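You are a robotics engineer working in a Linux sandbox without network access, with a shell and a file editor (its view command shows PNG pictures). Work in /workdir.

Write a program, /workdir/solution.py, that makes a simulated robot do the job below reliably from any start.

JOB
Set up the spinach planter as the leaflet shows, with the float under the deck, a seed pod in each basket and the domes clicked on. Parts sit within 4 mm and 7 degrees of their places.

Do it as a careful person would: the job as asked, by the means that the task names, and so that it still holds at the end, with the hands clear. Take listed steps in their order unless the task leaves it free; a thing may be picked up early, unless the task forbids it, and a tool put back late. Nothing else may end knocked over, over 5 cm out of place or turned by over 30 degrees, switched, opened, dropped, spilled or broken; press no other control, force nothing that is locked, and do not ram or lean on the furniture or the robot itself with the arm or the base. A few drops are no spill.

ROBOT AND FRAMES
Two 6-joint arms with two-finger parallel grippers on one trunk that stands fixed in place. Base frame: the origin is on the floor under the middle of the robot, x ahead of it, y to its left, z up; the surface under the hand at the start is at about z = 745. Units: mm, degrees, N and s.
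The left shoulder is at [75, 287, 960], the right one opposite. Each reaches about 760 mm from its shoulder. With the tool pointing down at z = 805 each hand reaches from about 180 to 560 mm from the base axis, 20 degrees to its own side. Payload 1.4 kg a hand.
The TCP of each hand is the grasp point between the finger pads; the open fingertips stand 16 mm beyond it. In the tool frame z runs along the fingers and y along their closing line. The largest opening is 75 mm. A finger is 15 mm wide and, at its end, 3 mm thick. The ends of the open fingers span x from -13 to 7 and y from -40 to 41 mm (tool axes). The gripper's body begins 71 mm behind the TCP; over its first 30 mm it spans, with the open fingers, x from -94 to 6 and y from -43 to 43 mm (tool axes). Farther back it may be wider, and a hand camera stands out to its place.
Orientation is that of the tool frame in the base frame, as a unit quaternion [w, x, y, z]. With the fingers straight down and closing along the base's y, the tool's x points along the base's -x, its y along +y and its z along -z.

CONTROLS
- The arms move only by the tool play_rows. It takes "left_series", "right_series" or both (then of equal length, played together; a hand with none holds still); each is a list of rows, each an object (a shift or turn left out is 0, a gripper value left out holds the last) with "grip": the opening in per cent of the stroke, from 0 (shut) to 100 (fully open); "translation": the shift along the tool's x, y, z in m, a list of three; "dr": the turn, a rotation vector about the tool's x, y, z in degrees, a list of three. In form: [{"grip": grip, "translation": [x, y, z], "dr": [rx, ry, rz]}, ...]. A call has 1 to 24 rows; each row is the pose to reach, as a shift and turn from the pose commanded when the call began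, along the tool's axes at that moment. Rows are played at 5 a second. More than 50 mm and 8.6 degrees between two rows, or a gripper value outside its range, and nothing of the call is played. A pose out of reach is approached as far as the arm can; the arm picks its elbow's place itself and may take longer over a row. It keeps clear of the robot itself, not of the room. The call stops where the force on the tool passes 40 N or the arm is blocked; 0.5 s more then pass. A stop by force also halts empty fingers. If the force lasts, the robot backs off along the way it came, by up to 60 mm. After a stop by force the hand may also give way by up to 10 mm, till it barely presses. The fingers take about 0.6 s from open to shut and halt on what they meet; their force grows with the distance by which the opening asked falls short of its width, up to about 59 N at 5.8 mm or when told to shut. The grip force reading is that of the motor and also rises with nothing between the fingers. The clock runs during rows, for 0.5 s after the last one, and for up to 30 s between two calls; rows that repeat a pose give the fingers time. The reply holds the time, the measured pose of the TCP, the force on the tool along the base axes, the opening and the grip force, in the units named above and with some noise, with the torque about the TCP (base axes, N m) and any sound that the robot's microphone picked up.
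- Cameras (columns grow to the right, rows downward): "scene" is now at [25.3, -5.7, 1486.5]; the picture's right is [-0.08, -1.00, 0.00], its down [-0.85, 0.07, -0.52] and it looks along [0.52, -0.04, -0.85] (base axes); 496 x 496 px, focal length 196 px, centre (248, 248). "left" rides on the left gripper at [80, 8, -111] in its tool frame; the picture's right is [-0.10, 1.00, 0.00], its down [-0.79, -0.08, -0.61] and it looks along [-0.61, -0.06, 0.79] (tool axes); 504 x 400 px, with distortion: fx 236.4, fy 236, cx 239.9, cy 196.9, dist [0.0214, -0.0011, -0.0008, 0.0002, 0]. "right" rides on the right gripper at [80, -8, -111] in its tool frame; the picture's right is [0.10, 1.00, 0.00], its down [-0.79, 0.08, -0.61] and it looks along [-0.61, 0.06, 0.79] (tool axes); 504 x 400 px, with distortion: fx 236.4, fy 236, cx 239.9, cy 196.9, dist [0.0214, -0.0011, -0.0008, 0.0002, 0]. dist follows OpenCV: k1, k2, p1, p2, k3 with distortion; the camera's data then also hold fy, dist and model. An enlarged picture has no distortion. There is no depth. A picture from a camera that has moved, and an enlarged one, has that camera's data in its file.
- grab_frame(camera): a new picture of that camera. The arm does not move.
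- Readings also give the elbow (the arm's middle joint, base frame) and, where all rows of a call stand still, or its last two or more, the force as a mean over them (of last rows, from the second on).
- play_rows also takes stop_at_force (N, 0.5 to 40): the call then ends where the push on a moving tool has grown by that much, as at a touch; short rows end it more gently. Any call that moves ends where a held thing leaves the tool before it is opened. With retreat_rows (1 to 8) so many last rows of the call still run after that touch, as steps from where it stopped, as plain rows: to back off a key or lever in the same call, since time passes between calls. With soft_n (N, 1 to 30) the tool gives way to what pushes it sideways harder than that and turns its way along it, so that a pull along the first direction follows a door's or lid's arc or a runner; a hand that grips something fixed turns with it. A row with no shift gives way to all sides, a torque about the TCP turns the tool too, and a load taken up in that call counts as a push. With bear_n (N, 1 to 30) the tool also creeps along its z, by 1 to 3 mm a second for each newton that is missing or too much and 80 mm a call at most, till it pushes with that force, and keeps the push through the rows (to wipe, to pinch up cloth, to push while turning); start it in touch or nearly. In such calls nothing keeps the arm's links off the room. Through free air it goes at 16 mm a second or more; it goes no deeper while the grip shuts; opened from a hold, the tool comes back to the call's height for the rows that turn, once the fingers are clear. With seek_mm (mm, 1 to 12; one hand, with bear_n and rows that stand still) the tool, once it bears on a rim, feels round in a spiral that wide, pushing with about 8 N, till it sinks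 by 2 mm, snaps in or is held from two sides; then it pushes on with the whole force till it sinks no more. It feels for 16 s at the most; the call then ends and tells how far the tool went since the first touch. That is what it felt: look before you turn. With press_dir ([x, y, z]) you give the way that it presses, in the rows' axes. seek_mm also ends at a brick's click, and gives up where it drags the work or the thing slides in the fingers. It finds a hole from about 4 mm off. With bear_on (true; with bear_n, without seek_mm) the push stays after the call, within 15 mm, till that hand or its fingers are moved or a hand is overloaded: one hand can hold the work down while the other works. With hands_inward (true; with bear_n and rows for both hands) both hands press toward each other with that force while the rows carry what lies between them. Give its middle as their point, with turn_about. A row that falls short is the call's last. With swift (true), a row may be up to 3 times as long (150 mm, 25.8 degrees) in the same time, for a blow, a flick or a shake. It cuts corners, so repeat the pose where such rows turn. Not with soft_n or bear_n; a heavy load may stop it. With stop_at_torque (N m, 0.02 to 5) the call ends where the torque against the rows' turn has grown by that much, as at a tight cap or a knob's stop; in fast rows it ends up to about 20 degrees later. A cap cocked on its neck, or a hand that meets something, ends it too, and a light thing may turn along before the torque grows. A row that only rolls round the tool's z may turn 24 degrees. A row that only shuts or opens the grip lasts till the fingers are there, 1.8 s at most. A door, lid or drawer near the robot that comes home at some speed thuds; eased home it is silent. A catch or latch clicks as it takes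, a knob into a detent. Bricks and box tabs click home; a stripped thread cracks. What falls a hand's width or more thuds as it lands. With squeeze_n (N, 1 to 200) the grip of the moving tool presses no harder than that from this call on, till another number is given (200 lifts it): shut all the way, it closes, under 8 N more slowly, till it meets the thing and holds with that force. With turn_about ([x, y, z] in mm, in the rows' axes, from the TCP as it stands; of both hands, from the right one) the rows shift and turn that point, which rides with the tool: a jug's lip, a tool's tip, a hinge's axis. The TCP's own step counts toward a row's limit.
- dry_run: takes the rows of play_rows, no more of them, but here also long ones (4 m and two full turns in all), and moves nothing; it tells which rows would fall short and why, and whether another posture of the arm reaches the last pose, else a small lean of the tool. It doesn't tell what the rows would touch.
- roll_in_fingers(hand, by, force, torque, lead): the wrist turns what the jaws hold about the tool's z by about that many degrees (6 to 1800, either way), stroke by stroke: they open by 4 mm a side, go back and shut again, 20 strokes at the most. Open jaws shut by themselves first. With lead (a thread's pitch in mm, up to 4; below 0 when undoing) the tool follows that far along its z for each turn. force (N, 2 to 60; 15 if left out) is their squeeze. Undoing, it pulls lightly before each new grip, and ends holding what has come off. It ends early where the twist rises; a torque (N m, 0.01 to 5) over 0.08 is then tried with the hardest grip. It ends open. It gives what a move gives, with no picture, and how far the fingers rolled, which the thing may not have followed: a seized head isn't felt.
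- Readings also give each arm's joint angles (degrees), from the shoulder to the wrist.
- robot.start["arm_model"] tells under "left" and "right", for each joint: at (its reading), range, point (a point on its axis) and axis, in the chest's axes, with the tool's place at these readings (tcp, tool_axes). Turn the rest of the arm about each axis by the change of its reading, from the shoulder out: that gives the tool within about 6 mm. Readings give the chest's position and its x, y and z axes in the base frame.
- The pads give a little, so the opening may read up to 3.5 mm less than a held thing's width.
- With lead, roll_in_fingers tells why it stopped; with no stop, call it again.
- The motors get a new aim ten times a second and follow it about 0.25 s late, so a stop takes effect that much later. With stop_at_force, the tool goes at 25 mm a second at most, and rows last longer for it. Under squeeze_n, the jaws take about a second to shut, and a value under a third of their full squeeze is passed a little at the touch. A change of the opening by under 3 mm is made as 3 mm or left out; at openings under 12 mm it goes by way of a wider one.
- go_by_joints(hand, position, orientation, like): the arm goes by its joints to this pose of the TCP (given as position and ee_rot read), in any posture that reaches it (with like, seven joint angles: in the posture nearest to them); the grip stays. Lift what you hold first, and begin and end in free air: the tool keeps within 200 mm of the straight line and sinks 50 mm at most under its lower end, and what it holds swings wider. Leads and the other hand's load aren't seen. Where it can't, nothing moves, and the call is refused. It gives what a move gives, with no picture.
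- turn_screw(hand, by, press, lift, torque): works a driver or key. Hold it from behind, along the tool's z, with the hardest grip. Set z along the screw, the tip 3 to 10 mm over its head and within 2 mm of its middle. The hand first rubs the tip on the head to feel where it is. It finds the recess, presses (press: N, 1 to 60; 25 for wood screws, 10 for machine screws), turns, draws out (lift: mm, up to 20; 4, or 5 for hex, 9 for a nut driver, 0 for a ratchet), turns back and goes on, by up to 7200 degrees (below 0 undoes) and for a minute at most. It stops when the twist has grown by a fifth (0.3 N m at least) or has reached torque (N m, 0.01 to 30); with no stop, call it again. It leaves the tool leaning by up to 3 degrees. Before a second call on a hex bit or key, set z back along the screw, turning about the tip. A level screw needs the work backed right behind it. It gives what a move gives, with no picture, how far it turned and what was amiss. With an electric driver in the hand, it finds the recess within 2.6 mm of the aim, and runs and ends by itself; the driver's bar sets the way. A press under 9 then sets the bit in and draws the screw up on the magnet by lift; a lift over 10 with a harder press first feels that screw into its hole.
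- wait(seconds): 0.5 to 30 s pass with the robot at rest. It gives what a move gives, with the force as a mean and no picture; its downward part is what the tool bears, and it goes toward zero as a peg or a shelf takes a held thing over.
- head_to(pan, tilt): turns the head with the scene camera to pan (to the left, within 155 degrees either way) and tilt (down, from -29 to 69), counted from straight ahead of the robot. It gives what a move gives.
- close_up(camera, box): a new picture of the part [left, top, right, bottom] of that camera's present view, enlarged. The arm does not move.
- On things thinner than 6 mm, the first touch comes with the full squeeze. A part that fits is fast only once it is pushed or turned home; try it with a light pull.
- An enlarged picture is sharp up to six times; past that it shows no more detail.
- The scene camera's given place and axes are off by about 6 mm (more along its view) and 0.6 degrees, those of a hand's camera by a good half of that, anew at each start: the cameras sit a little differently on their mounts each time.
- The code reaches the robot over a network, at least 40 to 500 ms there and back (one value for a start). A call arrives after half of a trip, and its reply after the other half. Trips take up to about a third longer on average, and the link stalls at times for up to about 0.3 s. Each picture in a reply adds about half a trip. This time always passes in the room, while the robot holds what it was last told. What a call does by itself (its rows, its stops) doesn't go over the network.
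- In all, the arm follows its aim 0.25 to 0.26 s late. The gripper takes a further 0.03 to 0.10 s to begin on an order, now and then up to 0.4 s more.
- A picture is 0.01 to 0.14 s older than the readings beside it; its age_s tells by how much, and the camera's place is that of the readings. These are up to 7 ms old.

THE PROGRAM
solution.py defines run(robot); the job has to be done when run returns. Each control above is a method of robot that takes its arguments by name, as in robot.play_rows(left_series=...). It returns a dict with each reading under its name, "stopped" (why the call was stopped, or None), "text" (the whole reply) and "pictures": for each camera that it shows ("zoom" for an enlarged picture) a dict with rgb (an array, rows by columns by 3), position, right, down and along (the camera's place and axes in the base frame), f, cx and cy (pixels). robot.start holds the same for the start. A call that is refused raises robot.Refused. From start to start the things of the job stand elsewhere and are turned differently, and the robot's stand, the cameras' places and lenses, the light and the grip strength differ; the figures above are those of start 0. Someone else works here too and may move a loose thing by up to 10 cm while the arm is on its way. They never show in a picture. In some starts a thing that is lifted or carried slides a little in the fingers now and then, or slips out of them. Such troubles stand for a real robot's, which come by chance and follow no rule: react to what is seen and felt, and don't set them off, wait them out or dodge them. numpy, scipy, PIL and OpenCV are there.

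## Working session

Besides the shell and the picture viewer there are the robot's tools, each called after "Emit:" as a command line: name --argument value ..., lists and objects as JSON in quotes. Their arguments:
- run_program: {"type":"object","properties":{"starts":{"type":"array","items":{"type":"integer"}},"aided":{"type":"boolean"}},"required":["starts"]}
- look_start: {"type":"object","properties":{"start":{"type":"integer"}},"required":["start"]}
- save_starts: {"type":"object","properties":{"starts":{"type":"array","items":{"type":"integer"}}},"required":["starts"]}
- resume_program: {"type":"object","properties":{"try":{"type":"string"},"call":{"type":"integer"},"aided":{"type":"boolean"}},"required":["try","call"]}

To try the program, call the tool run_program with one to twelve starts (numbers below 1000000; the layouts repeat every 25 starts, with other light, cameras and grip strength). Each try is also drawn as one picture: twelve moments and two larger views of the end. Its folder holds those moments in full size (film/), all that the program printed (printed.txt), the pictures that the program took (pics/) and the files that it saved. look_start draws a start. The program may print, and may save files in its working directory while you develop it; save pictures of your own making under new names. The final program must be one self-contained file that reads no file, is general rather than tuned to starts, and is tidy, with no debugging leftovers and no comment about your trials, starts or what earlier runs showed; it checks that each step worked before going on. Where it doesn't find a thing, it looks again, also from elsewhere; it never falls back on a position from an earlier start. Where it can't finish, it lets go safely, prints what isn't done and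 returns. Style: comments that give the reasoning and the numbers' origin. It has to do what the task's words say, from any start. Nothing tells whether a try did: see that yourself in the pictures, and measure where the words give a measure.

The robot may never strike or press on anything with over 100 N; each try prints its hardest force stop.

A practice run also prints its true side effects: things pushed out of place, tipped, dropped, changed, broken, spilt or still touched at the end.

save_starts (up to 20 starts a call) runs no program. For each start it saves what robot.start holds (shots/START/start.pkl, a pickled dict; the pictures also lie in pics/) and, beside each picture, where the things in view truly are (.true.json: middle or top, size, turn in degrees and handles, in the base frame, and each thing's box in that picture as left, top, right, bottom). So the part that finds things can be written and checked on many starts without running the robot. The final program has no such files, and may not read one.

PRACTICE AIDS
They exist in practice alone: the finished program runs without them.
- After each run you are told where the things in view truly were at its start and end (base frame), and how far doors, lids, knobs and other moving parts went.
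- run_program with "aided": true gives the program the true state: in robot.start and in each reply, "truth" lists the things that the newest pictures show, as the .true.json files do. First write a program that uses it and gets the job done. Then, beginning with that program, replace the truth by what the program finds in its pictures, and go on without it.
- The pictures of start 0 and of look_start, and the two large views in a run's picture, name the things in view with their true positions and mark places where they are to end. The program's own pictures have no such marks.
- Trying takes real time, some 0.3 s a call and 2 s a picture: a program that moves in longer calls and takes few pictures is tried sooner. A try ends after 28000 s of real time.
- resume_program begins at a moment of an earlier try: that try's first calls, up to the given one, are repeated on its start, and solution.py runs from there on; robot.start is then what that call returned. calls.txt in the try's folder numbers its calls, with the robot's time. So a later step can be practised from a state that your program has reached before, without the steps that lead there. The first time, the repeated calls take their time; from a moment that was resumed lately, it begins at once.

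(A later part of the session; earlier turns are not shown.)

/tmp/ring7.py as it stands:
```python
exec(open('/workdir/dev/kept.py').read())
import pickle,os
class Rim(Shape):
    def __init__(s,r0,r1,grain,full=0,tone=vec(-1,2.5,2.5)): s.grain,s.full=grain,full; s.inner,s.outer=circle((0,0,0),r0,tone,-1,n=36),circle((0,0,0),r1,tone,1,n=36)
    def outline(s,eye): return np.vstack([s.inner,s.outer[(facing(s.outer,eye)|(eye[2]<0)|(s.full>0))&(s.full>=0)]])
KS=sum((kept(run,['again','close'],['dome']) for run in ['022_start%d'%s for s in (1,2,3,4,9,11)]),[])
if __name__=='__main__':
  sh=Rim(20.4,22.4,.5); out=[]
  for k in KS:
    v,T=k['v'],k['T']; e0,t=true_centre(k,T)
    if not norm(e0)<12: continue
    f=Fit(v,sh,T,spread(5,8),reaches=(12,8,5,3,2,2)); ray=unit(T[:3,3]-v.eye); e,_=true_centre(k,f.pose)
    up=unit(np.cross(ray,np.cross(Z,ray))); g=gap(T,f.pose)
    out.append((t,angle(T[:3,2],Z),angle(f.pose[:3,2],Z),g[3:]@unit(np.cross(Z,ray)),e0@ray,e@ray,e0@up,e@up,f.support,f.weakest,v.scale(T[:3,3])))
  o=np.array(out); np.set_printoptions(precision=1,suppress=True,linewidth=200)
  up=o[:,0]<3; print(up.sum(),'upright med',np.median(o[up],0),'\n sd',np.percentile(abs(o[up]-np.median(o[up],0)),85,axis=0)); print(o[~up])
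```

```bash
cd /workdir && cat src/30_shapes.py
```

```text
# ---------------------------------------------------------------------------
# The parts. Sizes were measured in enlarged pictures. Each part's frame has its origin in the
# middle of its underside and z up as it ends; the long parts run along y, the float's end at -y.
# ---------------------------------------------------------------------------
BENCH_Z, BOARD_Z = 745.0, 757.0  # the bench, and the 12 mm board on which the kit is laid out
BOARD_HALF = vec(160, 380)
TANK_HEIGHT, SOCKET_Y, FLOAT_Y = 70.0, 164.5, -115.0
HOLES_Y = (107.5, 51.3, -5.0, -61.3)
DECK_THICKNESS = 16.0
# Where the parts' undersides end, above the tank's.
FLOOR_Z, LEDGE_Z, BASKET_Z, POD_Z, DOME_Z, POST_Z, BAR_Z = 4.0, 62.0, 38.0, 42.0, 87.0, 20.0, 196.0
PAD = vec(-2, 0, 8)  # the middle of the fingertips' faces in the tool frame, 9 mm from their ends
TIP = vec(4, 0, 17)  # their corner that touches when they lean

# A way to hold a part: the tool's pose in the part's frame, the width between the fingers, and
# how much worse it is than the best way.
Grasp = namedtuple("Grasp", "pose width cost")


def grasp_at(point, R, width, cost, pad=PAD):
    return Grasp(pose(point - R @ pad, R), width, cost)


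def facing(rows, eye):
    """Which edge samples have their outward side turned to the eye."""
    return ((eye - rows[:, :3]) * rows[:, 6:9]).sum(1) > 0


def cone(profile, y=0.0):
    return Solid(np.vstack([circle((0, y, z), r, ANY, n=12)[:, :3] for r, z in profile]))


def grid_of_balls(xs, ys, zs, radius):
    return np.array([(x, y, z, radius) for x in xs for y in ys for z in zs], float)


def long_grasps(middle, raised, width, thickness):
    """Grasps across a long part, `raised` above its middle. Far off, the hand has to roll about the
    part's length to reach it; the part then stays level, held by two opposite edges."""
    grasps = []
    for yaw, lean, y, roll in product((-90, 90), range(-35, 41, 5), (0, -25, 25), (0, 7, 13, 19, 25)):
        R = turn(Y * -roll)
        grasps.append(grasp_at(middle + R @ vec(0, y, raised), R @ tool_axes(yaw, lean),
                               width * R[0, 0] + thickness * R[2, 0], abs(lean) / 30 + abs(y) / 20 + roll / 4))
    return grasps


class Shape:
    grain = 0.6  # mm: finer detail, such as a bevel, is not in the outlines
    grasps_within = []


class Tank(Shape):
    name, middle = "tank", vec(0, 0, 35)
    solids = [box((-42, 42), (-152, 152), (0, 69.5))] + [cone([(12, 0), (12, 69.5)], y) for y in (-SOCKET_Y, SOCKET_Y)]
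    walls = solids[1:] + [box(xs, ys, (0, 69.5)) for s in (-1, 1) for xs, ys in
                          (((s * 30, s * 42), (-152, 152)), ((-42, 42), (s * 142, s * 152)))]

    def outline(self, eye):
        rows = [rectangle(42, 152, TANK_HEIGHT, WHITE), rectangle(30, 142.4, TANK_HEIGHT, WHITE, -1)]
        for s in (-1, 1):
            rim = circle((0, s * SOCKET_Y, TANK_HEIGHT), 12.5, WHITE, n=20)
            rows += [rim[abs(rim[:, 1]) > 156], circle((0, s * SOCKET_Y, TANK_HEIGHT), 8.5, WHITE, -1, n=16)]
            if s * eye[0] > 52:
                rows.append(line((s * 42, -148, 0), (s * 42, 148, 0), -Z, WHITE, 10))
        return np.vstack(rows)


class Deck(Shape):
    name, mass, squeeze, middle, spins = "deck", 0.10, 200, vec(0, 0, 8), (0,)
    height, ends = DECK_THICKNESS, np.array(list(product((-28, 28), (-141, 141), (0,))), float)
    solids = [box((-28.5, 28.5), (-141, 141), (0, 15.5))]
    balls = grid_of_balls((-20.5, 0, 20.5), np.linspace(-133, 133, 22), (8,), 8)
    # The fingertips go 8 mm into two holes and pinch the web between them, so that they are clear of
    # the tank's rim. Failing that, they take the upper half of its sides.
    grasps_within = [grasp_at(vec(0, (a + b) / 2, 16), tool_axes(0, lean), 21.5, abs(lean - 20) / 5, vec(-3, 0, 9))
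                     for a, b in zip(HOLES_Y[1:], HOLES_Y[2:]) for lean in (10, 15, 20, 25, 30)]
    grasps = [grasp._replace(cost=grasp.cost + 15) for grasp in long_grasps(middle, 8, 57, 16)]

    def outline(self, eye):
        top = rectangle(28.7, 141, DECK_THICKNESS, GREEN)
        rows = [top[~facing(top, eye)]]
        for s in (-1, 1):
            if s * eye[0] > 28.5:
                rows.append(line((s * 28.7, -139, 0), (s * 28.7, 139, 0), -Z, GREEN, 8))
            if s * eye[1] > 141:
                rows.append(line((-26, s * 141, 0), (26, s * 141, 0), -Z, GREEN, 4))
        # A hole's far wall is green too, but darker: so brightness counts as well there.
        rows += [circle((0, y, DECK_THICKNESS), 17.5, GREEN / 2 + 0.6, -1) for y in HOLES_Y]
        return np.vstack(rows + [circle((0, FLOAT_Y, DECK_THICKNESS), 6.5, GREEN / 2 + 0.6, -1, n=12)])


class Bar(Shape):
    name, mass, squeeze, middle, spins = "light bar", 0.15, 200, vec(0, 0, 31), (0,)
    height, ends = 38.0, np.array([SOCKET_Y * Y, -SOCKET_Y * Y])
    solids = [box((-24, 24), (-180, 180), (24, 38))] + [cone([(12, 0), (12, 24)], y) for y in (-SOCKET_Y, SOCKET_Y)]
    balls = np.vstack([grid_of_balls((-17, 0, 17), np.linspace(-173, 173, 30), (31,), 7),
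                       grid_of_balls((0,), (-SOCKET_Y, SOCKET_Y), (12,), 12)])
    grasps = long_grasps(middle, -3, 48, 14)

    def outline(self, eye):
        """The green stripe, and the silhouette of the body: a box with its edges rounded by 5 mm."""
        rows = [rectangle(3, 140.5, 38, GREEN, trim=1)] if eye[2] > 60 else []
        half, eye = vec(19, 175, 2), eye - self.middle
        for along, (i, j) in enumerate(((1, 2), (2, 0), (0, 1))):
            for a, b in ((-1, -1), (-1, 1), (1, -1), (1, 1)):
                if (a * eye[i] > half[i] + 5) != (b * eye[j] > half[j] + 5):
                    at = (a * np.eye(3)[i] + b * np.eye(3)[j]) * half
                    end = half * np.eye(3)[along]
                    out = unit(np.cross(end, at - eye))
                    out *= np.sign(out @ (at / half))
                    at = at + 5 * out + self.middle
                    rows.append(line(at - end, at + end, out, WHITE, 8 if along == 1 else 4))
        return np.vstack(rows)


class Holder(Shape):
    """The wooden block in which the posts come."""
    name, middle, holes = "holder", vec(0, 0, 20), (pose((0, -37, 0)), pose((0, 37, 0)))
    solids = [box((-20, 20), (-65, 65), (0, 39.5))]

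    def outline(self, eye):
        top = rectangle(20, 65, 40, ANY)
        foot = top[facing(top, eye)]
        foot[:, 2], foot[:, 6:9] = 0, -Z
        return np.vstack([top, foot])


class Lathe(Shape):
    """A round part: a profile of (radius, height) from the bottom up, and the tone of each stretch.

    hulls are profiles of convex pieces that enclose it. holds lists where on its axis the fingers
    may take it, as (height, width, cost). rings are circles on an end face, seen from that end only.
    """
    mass, spins, ends = 0.0, range(0, 360, 15), np.zeros((1, 3))

    def __init__(self, name, profile, tones, hulls, holds, centre, squeeze, rings=()):
        self.name, self.rings, self.squeeze, self.middle = name, rings, squeeze, centre * Z
        self.r, self.z = np.array(profile, float).T
        self.tones = np.broadcast_to(tones, (len(profile) - 1, 3))
        self.height, self.radius = self.z[-1], self.r.max()
        self.solids = [cone(hull) for hull in hulls]
        levels = np.union1d(self.z, np.arange(0, self.height, 5))
        self.skin = np.vstack([circle((0, 0, z), np.interp(z, self.z, self.r), ANY, n=24)[:, :3] for z in levels])
        self.balls = np.vstack([self.ring_of_balls(z) for z in np.linspace(4, self.height - 4, int(self.height / 7))])
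        self.grasps = [grasp_at(height * Z, tool_axes(0, lean), width, cost + (pad - 8) / 3, PAD + (pad - 8) * Z)
                       for height, width, cost in holds for lean in range(-180, 180, 10) for pad in (8, 11)]
        self.circles = [np.vstack([circle((0, 0, z), r, self.tones[min(i, len(self.tones) - 1)],
                                          n=max(12, int(2.4 * r))) for i, (r, z) in enumerate(profile)])]

    def ring_of_balls(self, z):
        r = np.interp(z, self.z, self.r)
        centres = circle((0, 0, z), r - 6, ANY, n=8)[:, :3] if r > 9 else [z * Z]
        return np.column_stack([centres, np.full(len(centres), 6 if r > 9 else r)])

    def outline(self, eye):
        """The silhouette: of the profile's circles and of the lines where the sight grazes its cones."""
        rows, far, towards = list(self.circles), max(np.hypot(eye[0], eye[1]), 1e-6), np.arctan2(eye[1], eye[0])
        for r0, z0, r1, z1, tone in zip(self.r, self.z, self.r[1:], self.z[1:], self.tones):
            slope = (r1 - r0) / max(z1 - z0, 1e-6)
            c = (r0 + slope * (eye[2] - z0)) / far
            if z1 - z0 > 3 and abs(c) < 1:
                for a in (towards - np.arccos(c), towards + np.arccos(c)):
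                    out = vec(np.cos(a), np.sin(a), 0)
                    rows.append(line(r0 * out + z0 * Z, r1 * out + z1 * Z, out, tone, max(2.5, (z1 - z0) / 24)))
        rows = np.vstack(rows)
        across = np.cross(rows[:, :3] - eye, rows[:, 3:6])
        across *= 0.25 / np.maximum(np.linalg.norm(across, axis=1, keepdims=True), 1e-9)
        ahead, behind = self.covers(eye, rows[:, :3] + across), self.covers(eye, rows[:, :3] - across)
        rows[:, 6:9] = np.where(ahead[:, None], -across, across) * 4
        rows, rings = rows[ahead != behind], []
        for z, radius, tone, side, up in self.rings:
            if (eye[2] - z) * up > 0.4 * far:
                rings.append(circle((0, 0, z), radius, tone, side, n=max(8, int(1.6 * radius)), weight=0.7))
                rows = rows[(abs(np.hypot(rows[:, 0], rows[:, 1]) - radius) > 2) | (abs(rows[:, 2] - z) > 14)]
        return np.vstack([rows] + rings)

    def covers(self, eye, points):
        """Which of the sight lines through these points pass through the part."""
        d = points - eye
        d[:, 2] = np.where(abs(d[:, 2]) < 1e-3, 1e-3, d[:, 2])
        rate = d[:, :2] / d[:, 2:]
        foot = eye[:2] - rate * eye[2]
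        slope = np.diff(self.r) / np.maximum(np.diff(self.z), 1e-6)
        r0 = self.r[:-1] - slope * self.z[:-1]
        # Along a sight line, (distance from the axis)^2 - radius^2 is a parabola in the height.
        a = (rate ** 2).sum(1, keepdims=True) - slope ** 2
        b = (rate * foot).sum(1, keepdims=True) - slope * r0
        c = (foot ** 2).sum(1, keepdims=True) - r0 ** 2
        lowest = np.clip(-b / np.where(abs(a) < 1e-12, 1e-12, a), self.z[:-1], self.z[1:])
        return np.any([(a * z + 2 * b) * z + c < 0 for z in (lowest, self.z[:-1], self.z[1:])], axis=(0, 2))


class Group(Shape):
    """Shapes that are fixed to each other, each with its pose in the group's frame, and solids that hide them."""

    def __init__(self, members, hiding=()):
        self.members = members
        self.pieces = [placed(shape, T) for shape, T in members] + [list(hiding)]

    def outline(self, eye):
        out = []
        for i, (shape, T) in enumerate(self.members):
            rows = shape.outline(apply(inv(T), eye)).copy()
            rows[:, :3] = apply(T, rows[:, :3])
            rows[:, 3:6], rows[:, 6:9] = rows[:, 3:6] @ T[:3, :3].T, rows[:, 6:9] @ T[:3, :3].T
            for solid in sum(self.pieces[:i] + self.pieces[i + 1:], []):
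                rows = rows[~solid.hides(eye, rows[:, :3])]
            out.append(rows)
        return np.vstack(out)


def placed(shape, T):
    return [solid.at(T) for solid in shape.solids]


class Thing:
    def __init__(self, shape, T):
        self.shape, self.pose, self.solids, self.middle = shape, T, placed(shape, T), apply(T, shape.middle)

    @property
    def points(self):
        return np.vstack([solid.points for solid in self.solids])


TANK, DECK, BAR, HOLDER = Tank(), Deck(), Bar(), Holder()
BASKET = Lathe("basket", [(11.7, 0), (17.2, 39.9), (22, 40), (22, 49.3), (18.2, 49.4), (18.2, 55)], DARK,
               hulls=[[(11.7, 0), (17.2, 40)], [(22, 40), (22, 49.3), (18.2, 55)]],
               holds=[(47, 44, 0)], centre=36, squeeze=30, rings=[(55, 15.5, vec(0.6, 0.6, 0.6), -1, 1)])
POD = Lathe("pod", [(8.2, 0), (9, 3), (12.9, 40.5), (12.9, 62)], DARK,
            hulls=[[(9, 0), (13, 39), (13, 62)]], holds=[(54, 26, 0), (44, 26, 2), (28, 24, 4)], centre=35, squeeze=20,
            rings=[(61.3, 2, vec(0.5, 0.5, 0), 1, 1)])
DOME = Lathe("dome", [(20.3, 0), (21.2, 17), (21, 23.5), (18.3, 29.5), (7, 33.5)], PALE,
             hulls=[[(22, 0), (22, 23), (18.3, 29.5), (7, 34)]], holds=[(17, 44, 0), (13, 44, 1), (9, 44, 2)],
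             centre=16, squeeze=30, rings=[(0, 19.6, RIM, -1, -1), (0, 22.7, RIM, 1, -1)])
DOME.grain = 1.4  # its clear wall shows as two outlines, 1.7 mm apart, which have to merge
FLOAT = Lathe("float", [(12, 0), (15, 3), (15, 22), (12, 25), (4.5, 25.1), (4.5, 90.5), (3, 94)],
              [WHITE] * 4 + [RED] * 2, hulls=[[(15, 0), (15, 25)], [(4.5, 25), (4.5, 94)]],
              holds=[(76, 9, 0), (13, 30, 2)], centre=22, squeeze=30)
POST = Lathe("post", [(7, 0), (7, 200)], ANY, hulls=[[(7, 0), (7, 200)]],
             holds=[(115, 14, 0), (145, 14, 1), (180, 14, 2)], centre=100, squeeze=200)

# ---------------------------------------------------------------------------
# The hand, in the tool frame, as measured in side views. A finger is a triangle that tapers
# from 102 x 25 mm at the body to 11 x 3 mm at its end.
# ---------------------------------------------------------------------------
FINGER_Z = (-62, -50, -40, -22, -10, 17)
FINGER_BACK, FINGER_THICKNESS = (-96, -80, -61, -41, -30, -5), (25, 21, 18, 12, 8, 3)


def finger_balls():
    balls, z = [], 15.0
    while z > -66:
        back, half = np.interp(z, FINGER_Z, FINGER_BACK), np.interp(z, FINGER_Z, FINGER_THICKNESS) / 2
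        r = max(half, 2.0)
        balls += [(x, r, z, r) for x in np.linspace(back + r, 6 - r, int((6 - back) / max(1.8 * r, 5)) + 1)]
        z -= max(1.5 * r, 4.5)
    return np.array(balls)


FINGER = finger_balls()
PALM = np.vstack([grid_of_balls((-82, -57, -31, -7), (-33, -11, 11, 33), (-80,), 16),  # the fingers' rails
                  grid_of_balls((-44,), (0,), (-115, -140, -165), 33), [(-88, 0, -102, 17)],  # the motors
                  grid_of_balls(range(0, 75, 12), (0,), (-122,), 12), [(88, 0, -120, 21)]])  # camera and stalk
HAND_BACK = [box((-104, -8), (-36, 36), (-200, -100)), box((-8, 108), (-24, 24), (-142, -100))]


@lru_cache
def hand_balls(opening):
    finger = FINGER + (0, opening / 2, 0, 0)
    return np.vstack([finger, finger * (1, -1, 1, 1), PALM])


def hand_solids(opening):
    """The fingers and the palm, a little too large, for what they hide."""
    fingers = [Solid([(x, s * (opening / 2 + y), z + 1) for z, back, thick in zip(FINGER_Z, FINGER_BACK, FINGER_THICKNESS)
                      for x in (back - 1, 7.5) for y in (-1.2, thick + 1.5)]) for s in (-1, 1)]
    return fingers + [box((-96, 9), (-65, 65), (-100, -60))]


def balls_at(T, balls):
    return np.column_stack([apply(T, balls[:, :3]), balls[:, 3]])
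```

```bash
cd /workdir && cat src/55_stock.py; ls /tmp/held2.py /tmp/ring2.py /tmp/ring7.py; cat dev/harness.py; cat dev/edit.py
```

```text
def shift_of_ends(A, B):
    """How far the ends of the planter would move from one pose to another."""
    return float(np.linalg.norm(apply(A, BAR.ends) - apply(B, BAR.ends), axis=1).max())


class Scene:
    """What stands where: the tank with what is fitted in it, and the parts that wait."""

    def __init__(self, robot):
        self.head = head = Head(robot)
        self.wanted = [FLOAT, DECK] + 4 * [BASKET, POD, DOME] + 2 * [POST] + [BAR]
        self.fitted = []  # the parts in the planter, with poses in the tank's frame
        self.loose = []   # the parts that wait
        fit = find_long_part(head.look(corners((250, -380, BOARD_Z), (650, 330, 830))), TANK, TANK_HEIGHT, [BOARD_Z], range(-12, 13, 3))
        if fit.support < 0.6:
            fit = find_long_part(head.look(None), TANK, TANK_HEIGHT, [BOARD_Z], range(-45, 46, 3))
        view = head.look(apply(fit.pose, corners((-50, -185, 0), (240, 185, 70))))
        fit = Fit(view, TANK, fit.pose, spread((20, 20, 8), (0.6, 0.6, 4)))
        if fit.support < 0.6:
            raise Trouble("the tank is not in sight")
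        self.tank = level(fit.pose, BOARD_Z)
        head.anchor(fit.pose, self.tank)
        view.pose = head.correction @ view.given
        self.last_seen = {}
        for shape, foot in ((DECK, BOARD_Z + 10), (BAR, BOARD_Z)):  # the deck comes on two 10 mm blocks
            view.blockers = self.assembly()
            self.last_seen[shape] = level(find_long_part(view, shape, shape.height, [foot], range(-9, 10, 3)).pose, foot)
        dev_frame(self)  # dev
        views = self.wide_views()
        self.board, self.clutter = Board(views, self.tank @ pose(90 * X)), []  # the tank comes at the board's front
        self.tank_then = self.tank  # where it stood when the board was last found
        spots = [self.board.pose @ pose((x, y, 0)) for x in (-100, 100) for y in range(-400, 401, 100)]
        self.holder = Thing(HOLDER, level(find_holder(views[2], spots, HOLDER.holes).pose, BOARD_Z))
        self.list_long_parts(view, views[2])
        for wide in views:
            self.clutter += Search(wide, self.board, self.solids() + self.clutter).clutter()
        self.list_round_parts(views)

    def assembly(self, tank=TANK.solids):
        return [solid.at(self.tank) for solid in sum((thing.solids for thing in self.fitted), tank)]

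    def solids(self, without=(), tank=TANK.solids):
        return sum((thing.solids for thing in self.loose + [self.holder] if thing not in without), self.assembly(tank))

    def room(self, without=(), more=()):
        return Room(self.board.solids + TRUNK + self.clutter + self.solids(without, TANK.walls) + list(more))

    def planter(self):
        """The tank and its deck as one shape, which the other parts in it hide here and there."""
        members = [(TANK, np.eye(4))] + [(thing.shape, thing.pose) for thing in self.fitted if thing.shape is DECK]
        return Group(members, [solid for thing in self.fitted if thing.shape is not DECK for solid in thing.solids])

    def wide_views(self):
        return [self.head.look(corners((180, low, BENCH_Z), (720, low + 560, 800))) for low in (180, -280, -740)]

    def tank_view(self, more=np.zeros((0, 3))):
        tall = any(thing.shape is POST for thing in self.fitted) or DOME not in self.wanted
        return self.head.look(np.vstack([apply(self.tank, corners((-50, -185, 0), (50, 185, 250 if tall else 120))), more]))

    # -- the long parts ------------------------------------------------------
    def trace_up(self, view, shape, height, T, feet):
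        """The pose of a long part that stood at T: there still, or wherever it has got to; None if not in sight.

        feet lists the levels on which it may stand; with more than one, it may also lie askew.
        """
        fit = Fit(view, shape, T, spread((3, 3, 0.2), (0.05, 0.05, 1)))
        note("trace", height, round(fit.support, 2), round(fit.weakest, 2), fit.count, gap(T, fit.pose))  # dev
        if fit.weakest > 0.35:
            return fit.pose
        wide = self.head.look(np.vstack([at[:3, 3] + corners((-170, -300, 0), (170, 300, 60)) for at in (T, self.tank)]))
        wide.blockers = view.blockers
        T = find_long_part(wide, shape, height, feet, heading(T[:3, 0]) + np.arange(-36, 37, 3)).pose
        close = self.head.look(apply(T, corners((-50, -190, 0), (50, 190, height))), 8)
        close.blockers, ray = view.blockers, unit(T[:3, 3] - close.eye)
        # One picture tells little about distance: so each level is tried, on the same line of sight.
        starts = [level(shifted(T, ray * (z - T[2, 3]) / ray[2]), z) for z in feet]
        fits = [Fit(close, shape, start, spread((5, 5, 0.2), (0.05, 0.05, 2)), reaches=(8, 6, 4, 2.5, 2)) for start in starts]
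        fit, free = max(fits, key=lambda f: f.weakest), Fit(close, shape, T, spread(8, (3, 8, 3)), reaches=(8, 6, 4, 2.5, 2))
        fit = free if len(feet) > 1 and free.weakest > fit.weakest + 0.1 else fit
        keep("moved", close, TANK if isinstance(shape, Group) else shape, fit.pose)  # dev
        note("MOVED", height, [round(f.weakest, 2) for f in fits + [free]], round(fit.support, 2), fit.pose[:3, 3], rotvec(fit.pose))  # dev
        return fit.pose if fit.support > 0.6 else None

    def find_tank(self, view):
        """Bring the tank's pose up to date, as it is loose; returns how far it has moved."""
        T = self.trace_up(view, self.planter(), TANK_HEIGHT, self.tank, [BOARD_Z])
        if T is None:
            raise Trouble("the tank is not in sight")
        moved = shift_of_ends(self.tank, T)
        # A view that an arm partly hides is good to about half a millimetre only.
        if moved > 1 or not view.blockers:
            self.tank = level(T, BOARD_Z)
        return moved

    def find_board(self, views):
        """If the tank has moved, the board may have gone with it, and all that stands on it."""
        if shift_of_ends(self.tank_then, self.tank) > 5:
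            old, along = self.board.pose, self.tank @ inv(self.tank_then)
            self.board = max((Board(views, guess) for guess in (old, along @ old)), key=lambda board: board.plainness)
            self.tank_then, along = self.tank, self.board.pose @ inv(old)
            note("BOARD", gap(old, self.board.pose), round(self.board.plainness, 2))  # dev
            if shift_of_ends(old, self.board.pose) > 4:
                self.holder = Thing(HOLDER, along @ self.holder.pose)
                self.last_seen = {shape: along @ T for shape, T in self.last_seen.items()}

    def list_long_parts(self, view, side_view):
        self.loose = []
        for shape in (DECK, BAR):
            if shape in self.wanted:
                view.blockers = [solid for thing in self.loose for solid in thing.solids]
                feet = [BENCH_Z, BOARD_Z] + [BOARD_Z + 10, BOARD_Z + TANK_HEIGHT] * (shape is DECK)
                T = self.trace_up(view, shape, shape.height, self.last_seen[shape], feet)
                if T is not None:
                    self.last_seen[shape] = T
                    self.loose.append(Thing(shape, T))
        posts = self.posts_in(side_view, self.holder.pose)
        if len(posts) < self.wanted.count(POST):  # perhaps the holder has been moved
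            view = self.head.look(apply(self.holder.pose, corners((-130, -170, 0), (130, 170, 200))))
            spots = [self.holder.pose @ pose((0, y, 0), turn(Z * yaw)) for y in (-100, 0, 100) for yaw in (-12, 0, 12)]
            fits = [find_holder(view, spots, holes) for holes in [HOLDER.holes] + [[hole] for hole in HOLDER.holes]]
            T = level(max(fits, key=lambda f: f.count * f.support).pose, BOARD_Z)
            note("HOLDER", gap(self.holder.pose, T), [(f.count, round(f.support, 2)) for f in fits])  # dev
            if len(self.posts_in(view, T)) > len(posts):
                self.holder, posts = Thing(HOLDER, T), self.posts_in(view, T)
        self.loose += posts

    def posts_in(self, view, holder):
        """The posts mirror the wood, so few of their edges show. But an empty hole is nearly black:
        1.3 darker than the block in log units, where a post's foot is 0.4 darker."""
        view.blockers, posts = self.solids(without=[self.holder]) + placed(HOLDER, holder), []
        for T in holder @ HOLDER.holes:
            hole, block = (np.median(logs(view.colours(view.project(apply(T, circle(40 * Z, r, ANY)[:, :3]))))[:, 0])
                           for r in (3, 14))
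            fit = Fit(view, POST, T, spread((1, 1, 0.2), 1), reaches=(4, 3, 2))
            note("hole", round(fit.support, 2), round(hole - block, 2))  # dev
            if fit.support > 0.4 and hole - block > -0.75:
                posts.append(Thing(POST, T))
        return posts

    # -- the round parts -----------------------------------------------------
    def sought(self):
        """The kinds of round part that may lie about."""
        missing = self.wanted.count(POST) > sum(thing.shape is POST for thing in self.loose)
        return [shape for shape in (FLOAT, BASKET, POD, DOME) if shape in self.wanted] + [POST] * missing

    def search(self, view, sought=None):
        """The round parts that a view shows on the wood, each with its quality."""
        tall = [thing for thing in self.loose if thing.shape in (DECK, BAR, POST) and thing is not sought]
        view.blockers = self.solids(without=[thing for thing in self.loose if thing not in tall])
        found = Search(view, self.board, view.blockers + self.clutter).all(self.sought() + ([sought.shape] if sought else []))
        return [(Thing(shape, T), quality) for shape, T, quality in found]

    def list_round_parts(self, views):
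        for thing, quality in sorted(sum((self.search(view) for view in views), []), key=lambda f: -f[1]):
            if quality > 0.63 and all(norm(thing.middle - other.middle) > 22 for other in self.loose):
                self.loose.append(thing)
                note("survey", round(quality, 2), off_truth(thing.shape, thing.pose))  # dev

    def merge(self, thing):
        """Take in a part as a hand camera saw it, in place of what was listed there."""
        self.loose = [other for other in self.loose if norm(thing.middle - other.middle) > 22] + [thing]

    # -- checking ------------------------------------------------------------
    def mouth(self, view, seat):
        """The log colour of a basket's mouth against the green of the deck before it, and how much
        brighter than that its middle is."""
        def colours(xs, ys, z):
            return logs(view.colours(view.project(apply(self.tank, vec(*seat.pose[:2, 3], z) + list(product(xs, ys, [0]))))))

        top, deck = POD_Z + POD.height, np.median(colours((-26, -23, -20), (-28, -24, 24, 28), LEDGE_Z + DECK_THICKNESS)[:, 1])
        ring = np.median(colours((-7, -4, 4, 7), (-7, -4, 4, 7), top), 0)
        return ring - deck, colours(range(-4, 5), range(-4, 5), top)[:, 1].max() - ring[1]

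    def refit(self, view, thing):
        """The fit of a part that sits level in the planter, near its pose in the tank's frame."""
        others = [solid for other in self.fitted if other is not thing for solid in other.solids]
        view.blockers = [solid.at(self.tank) for solid in TANK.walls + others]
        tilt = 0.05 if thing.shape in (DECK, BAR) else 1
        return Fit(view, thing.shape, self.tank @ thing.pose, spread((2, 2, 0.3), (tilt, tilt, 1)), reaches=(5, 3, 2, 2))

    def seated(self, view, seat):
        """The part as it sits in its seat, in the tank's frame; None if the picture does not show it there."""
        shape, T = seat.shape, self.tank @ seat.pose
        if shape in (POD, DOME):
            # Their edges are faint here, but colours tell. The mouth's red is -1.4 if it is empty and -0.4
            # with a pod, whose seed is 0.7 brighter; its blue is -0.75 then, and 0.1 under a dome.
            (red, _, blue), seed = self.mouth(view, seat)
            note("seated", shape.name, np.round([red, blue, seed], 2).tolist(), "TRUE", in_tank(shape, T))  # dev
            there = blue > -0.35 if shape is DOME else red > -0.85 and blue < -0.35 and seed > 0.35
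            return Thing(shape, seat.pose) if there else None
        fit = self.refit(view, Thing(shape, seat.pose))
        # What has caught on a rim stands 8 mm or more too high there, and so appears 4 mm farther off.
        aside = np.linalg.norm((apply(fit.pose, shape.ends) - apply(T, shape.ends))[:, :2], axis=1).max()
        keep("seated", view, shape, fit.pose)  # dev
        note("seated", shape.name, round(fit.support, 2), round(fit.weakest, 2), fit.count, round(fit.surprise, 1), gap(T, fit.pose), round(aside, 1), "TRUE", in_tank(shape, fit.pose))  # dev
        there = fit.support > 0.7 and fit.weakest > 0.3 and aside < (2.5 if shape is DECK else 3.8)
        return Thing(shape, inv(self.tank) @ fit.pose) if there else None

    def check(self, seat=None):
        """Look at the planter, the arms being out of sight; returns the part that sits in the seat, if one does."""
        view = self.tank_view()
        self.find_tank(view)
        # Baskets have 2 mm of play in the deck, and a dome has to meet its basket where that is now.
        for i, thing in enumerate(self.fitted):
            if seat and seat.shape is DOME and thing.shape is BASKET and abs(thing.pose[1, 3] - seat.pose[1, 3]) < 20:
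                fit = self.refit(view, thing)
                note("basket", round(fit.support, 2), gap(self.tank @ thing.pose, fit.pose), in_tank(BASKET, fit.pose))  # dev
                if fit.support > 0.75:
                    self.fitted[i] = Thing(BASKET, level(inv(self.tank) @ fit.pose, BASKET_Z))
        return seat and self.seated(view, seat)

    def accept(self, thing):
        self.fitted.append(thing)
        self.wanted.remove(thing.shape)

    def survey(self):
        """List the parts that wait, the arms being out of sight."""
        views = self.wide_views()
        self.find_board(views)
        self.list_long_parts(views[1], views[2])
        self.list_round_parts(views)
/tmp/held2.py
/tmp/ring2.py
/tmp/ring7.py

# ---- development only: log every call for replay ----
import pickle as _pk, traceback as _tb, time as _time
np.set_printoptions(precision=1, suppress=True, linewidth=220, legacy='1.25')
_NAMES = {'net basket': 'basket', 'spinach seed pod': 'pod', 'grow dome': 'dome', 'water float': 'float', 'lamp post': 'post',
          'planter deck': 'deck', 'grow light bar': 'light bar', 'planter tank': 'tank'}
_D = {}
_SH = {s.name: s for s in (DECK, BAR, BASKET, POD, DOME, FLOAT, POST)}
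def _pack(r):
    r = dict(r)
    r['pictures'] = {c: dict(p, rgb=cv2.imencode('.png', p['rgb'], [cv2.IMWRITE_PNG_COMPRESSION, 1])[1]) for c, p in r.get('pictures', {}).items()}
    return r
class _Logged:
    def __init__(s, robot):
        s._r = robot; s.start = robot.start; s.Refused = robot.Refused
        if _STATE: s.start = dict(robot.start, pictures={h: robot.grab_frame(camera=h)['pictures'][h] for h in HANDS})
        s._f = open('log.pkl', 'wb'); _pk.dump(('start', {}, _pack(robot.start)), s._f); s.n = 0; s.truth = robot.start.get('truth'); s.last = None
    def __getattr__(s, name):
        f = getattr(s._r, name)
        def call(**k):
            s.n += 1
            try: r = f(**k)
            except s.Refused as e:
                _pk.dump((name, k, {'refused': str(e)}), s._f); s._f.flush(); note('REFUSED', name, e); raise
            _pk.dump((name, k, _pack(r)), s._f); s._f.flush()
            s.truth = r.get('truth', s.truth)
            if r.get('heard') or r.get('stopped'): note('HEARD', r.get('heard'), r.get('stopped'))
            for a in _D['job'].arms.values() if s.truth and 'M' in _D else ():
                if a.held and name == 'play_rows':
                    q = inverse(a.hand, tool_of(r, a.hand)); T = a.model(q); t, c = _nearest(a.held.shape, T @ a.held.pose)
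                    if t:
                        now = np.r_[apply(inv(T) @ _D['M'], t['centre'])]
                        if s.last is not None and s.last[0] is a and s.last[2] == s.n - 1 and 4.5 < norm(now - s.last[1]) and norm(now) < 80 + 100 * (a.held.shape is POST): note('SLIDE', a.held.shape.name, now - s.last[1], t['centre'], t['tilt'])
                        s.last = a, now, s.n
                elif a.held and s.last: s.last = s.last[0], s.last[1], s.n
            return r
        return call
def note(*a):
    _D['out'].write('[%d] %s\n' % (_D['R'].n, ' '.join(str(x) for x in a).replace('array', ''))); _D['out'].flush()
def keep(tag, view, shape, T, arm=None):
    sc = _D.get('scene')
    _pk.dump(dict(n=_D['R'].n, tag=tag, pose=view.pose, shape=shape.name, T=T, tool=arm and arm.tool, opening=arm and arm.opening, M=_D.get('M'),
                  blockers=[(s.points, s.planes) for s in view.blockers], fingers=[(s.points, s.planes) for s in view.fingers], tank=sc and sc.tank, board=sc and hasattr(sc, 'board') and sc.board.pose,
                  held=arm and arm.held and arm.held.pose, doubt=arm and arm.held_doubt, fitted=sc and [(t.shape.name, t.pose) for t in sc.fitted]), _D['keep']); _D['keep'].flush()
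def _truths(name):
    return [t for t in _D['R'].truth or [] if _NAMES.get(t['name'], t['name']) == name or name in t['name']]
def dev_frame(sc):
    _D['scene'] = sc
    d = _truths('deck')
    if d: _D['true_tank'] = pose(vec(d[0]['centre'][0] - 100, d[0]['centre'][1], 757)); _D['M'] = sc.tank @ inv(_D['true_tank'])
def _nearest(shape, T):
    c = apply(T, (0, 0, {TANK: 35}.get(shape) or shape.height / 2))
    ts = _truths(shape.name)
    if not ts or 'M' not in _D: return None, c
    return min(ts, key=lambda t: norm(apply(_D['M'], t['centre']) - c)), c
def off_truth(shape, T):
    t, c = _nearest(shape, T)
    head = '%s@%s t%.0f' % (shape.name, c.round(), angle(T[:3, 2], Z))
    return head if t is None else head + ' ERR %s t%s' % (c - apply(_D['M'], t['centre']), t.get('tilt'))
def in_tank(shape, T):
    t, c = _nearest(shape, T)
    return None if t is None else (apply(inv(_D['scene'].tank) @ _D['M'], t['centre']), t.get('tilt'), t.get('yaw'))
def dev_trace(e):
    if not isinstance(e, Trouble): note('PRINT', _tb.format_exc()[-400:])
_STATE = _STATES = None
_ONLY = None
def dev_skip(job, seat):
    k = _D['i'] = _D.get('i', -1) + 1
    if _STATE and k < _D['k']: return True
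    if _ONLY and not _ONLY(job, k, seat): return True
    sc = job.scene; th = lambda t: (t.shape.name, t.pose)
    st = dict(k=k, n0=_D.get('n0', 0), n=_D['R'].n + _D.get('n0', 0), tank=sc.tank, tank_then=sc.tank_then, loose=[th(t) for t in sc.loose], fitted=[th(t) for t in sc.fitted], holder=sc.holder.pose, board=sc.board.pose,
              clutter=[s.points for s in sc.clutter], M=_D.get('M'), true_tank=_D.get('true_tank'), correction=sc.head.correction, wanted=[s.name for s in sc.wanted],
              last_seen={s.name: T for s, T in sc.last_seen.items()},
              arms={h: {n: getattr(a, n) for n in ('errors', 'covariance', 'aim', 'load', 'base_angle', 'mount', 'q')} for h, a in job.arms.items()})
    _pk.dump(st, open('state%02d.pkl' % k, 'wb'))
    note('=====', k, seat.shape.name, 'cpu', round(_time.process_time()))
def dev_start(job):
    _D['job'] = job
    if not _STATE: return False
    import base64
    st = _pk.loads(base64.b64decode(_STATE)); S = _SH
    sc = job.scene = Scene.__new__(Scene)
    _D.update(scene=sc, k=st['k'], n0=st['n'], true_tank=st['true_tank'])
    if st['M'] is not None: _D['M'] = st['M']
    sc.tank = st['tank']; sc.tank_then = st.get('tank_then', st['tank']); sc.loose = [Thing(S[n], T) for n, T in st['loose']]; sc.fitted = [Thing(S[n], T) for n, T in st['fitted']]
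    sc.holder = Thing(HOLDER, st['holder']); sc.clutter = [Solid(p) for p in st['clutter']]
    sc.wanted = [S[n] for n in st['wanted']]; sc.last_seen = {S[n]: T for n, T in st['last_seen'].items()}
    sc.board = Board.__new__(Board); sc.board.pose = st['board']
    sc.board.solids = [box((0, 2000), (-2000, 2000), (0, BENCH_Z)), box(*zip(-BOARD_HALF, BOARD_HALF), (-20, 0)).at(sc.board.pose)]
    sc.head = Head.__new__(Head); sc.head.robot = job.robot; sc.head.correction = st['correction']
    sc.head.whole = View(job.robot.grab_frame(camera='scene')['pictures']['scene']); sc.head.whole.pose = st['correction'] @ sc.head.whole.given
    for h, a in job.arms.items(): a.__dict__.update(st['arms'][h])
    return True
_run = run
def run(robot):
    import builtins
    global _STATE
    if _STATES: _STATE = _STATES[min(_STATES, key=lambda c: abs(c - robot.start['clock']))]
    _D.update(out=open('out.txt', 'w'), keep=open('keep.pkl', 'wb'), R=_Logged(robot)); lines = []
    def _print(*a):
        lines.append(' '.join(str(x) for x in a)); note('PRINT', lines[-1])
    globals()['print'] = _print
    try: _run(_D['R'])
    except Exception: _print(_tb.format_exc()[-500:])
    builtins.print('\n'.join(lines)[-600:])
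def sub(f,a,b,n=1):
    f='/workdir/src/'+{'1':'10_geometry','2':'20_vision','3':'30_shapes','4':'40_arm','5':'50_scene','s':'55_stock','6':'60_plan','7':'70_job'}.get(f,f)+'.py'
    s=open(f).read(); assert s.count(a)>=1,(f,a); assert n==0 or s.count(a)==n,(f,a,s.count(a)); open(f,'w').write(s.replace(a,b))
def between(f,a,b,new):
    """replace from the start of a up to (not including) b"""
    g='/workdir/src/'+{'1':'10_geometry','2':'20_vision','3':'30_shapes','4':'40_arm','5':'50_scene','s':'55_stock','6':'60_plan','7':'70_job'}.get(f,f)+'.py'
    s=open(g).read(); assert s.count(a)==1,(a,s.count(a)); i=s.index(a); j=s.index(b,i) if b else len(s); open(g,'w').write(s[:i]+new+s[j:])
```

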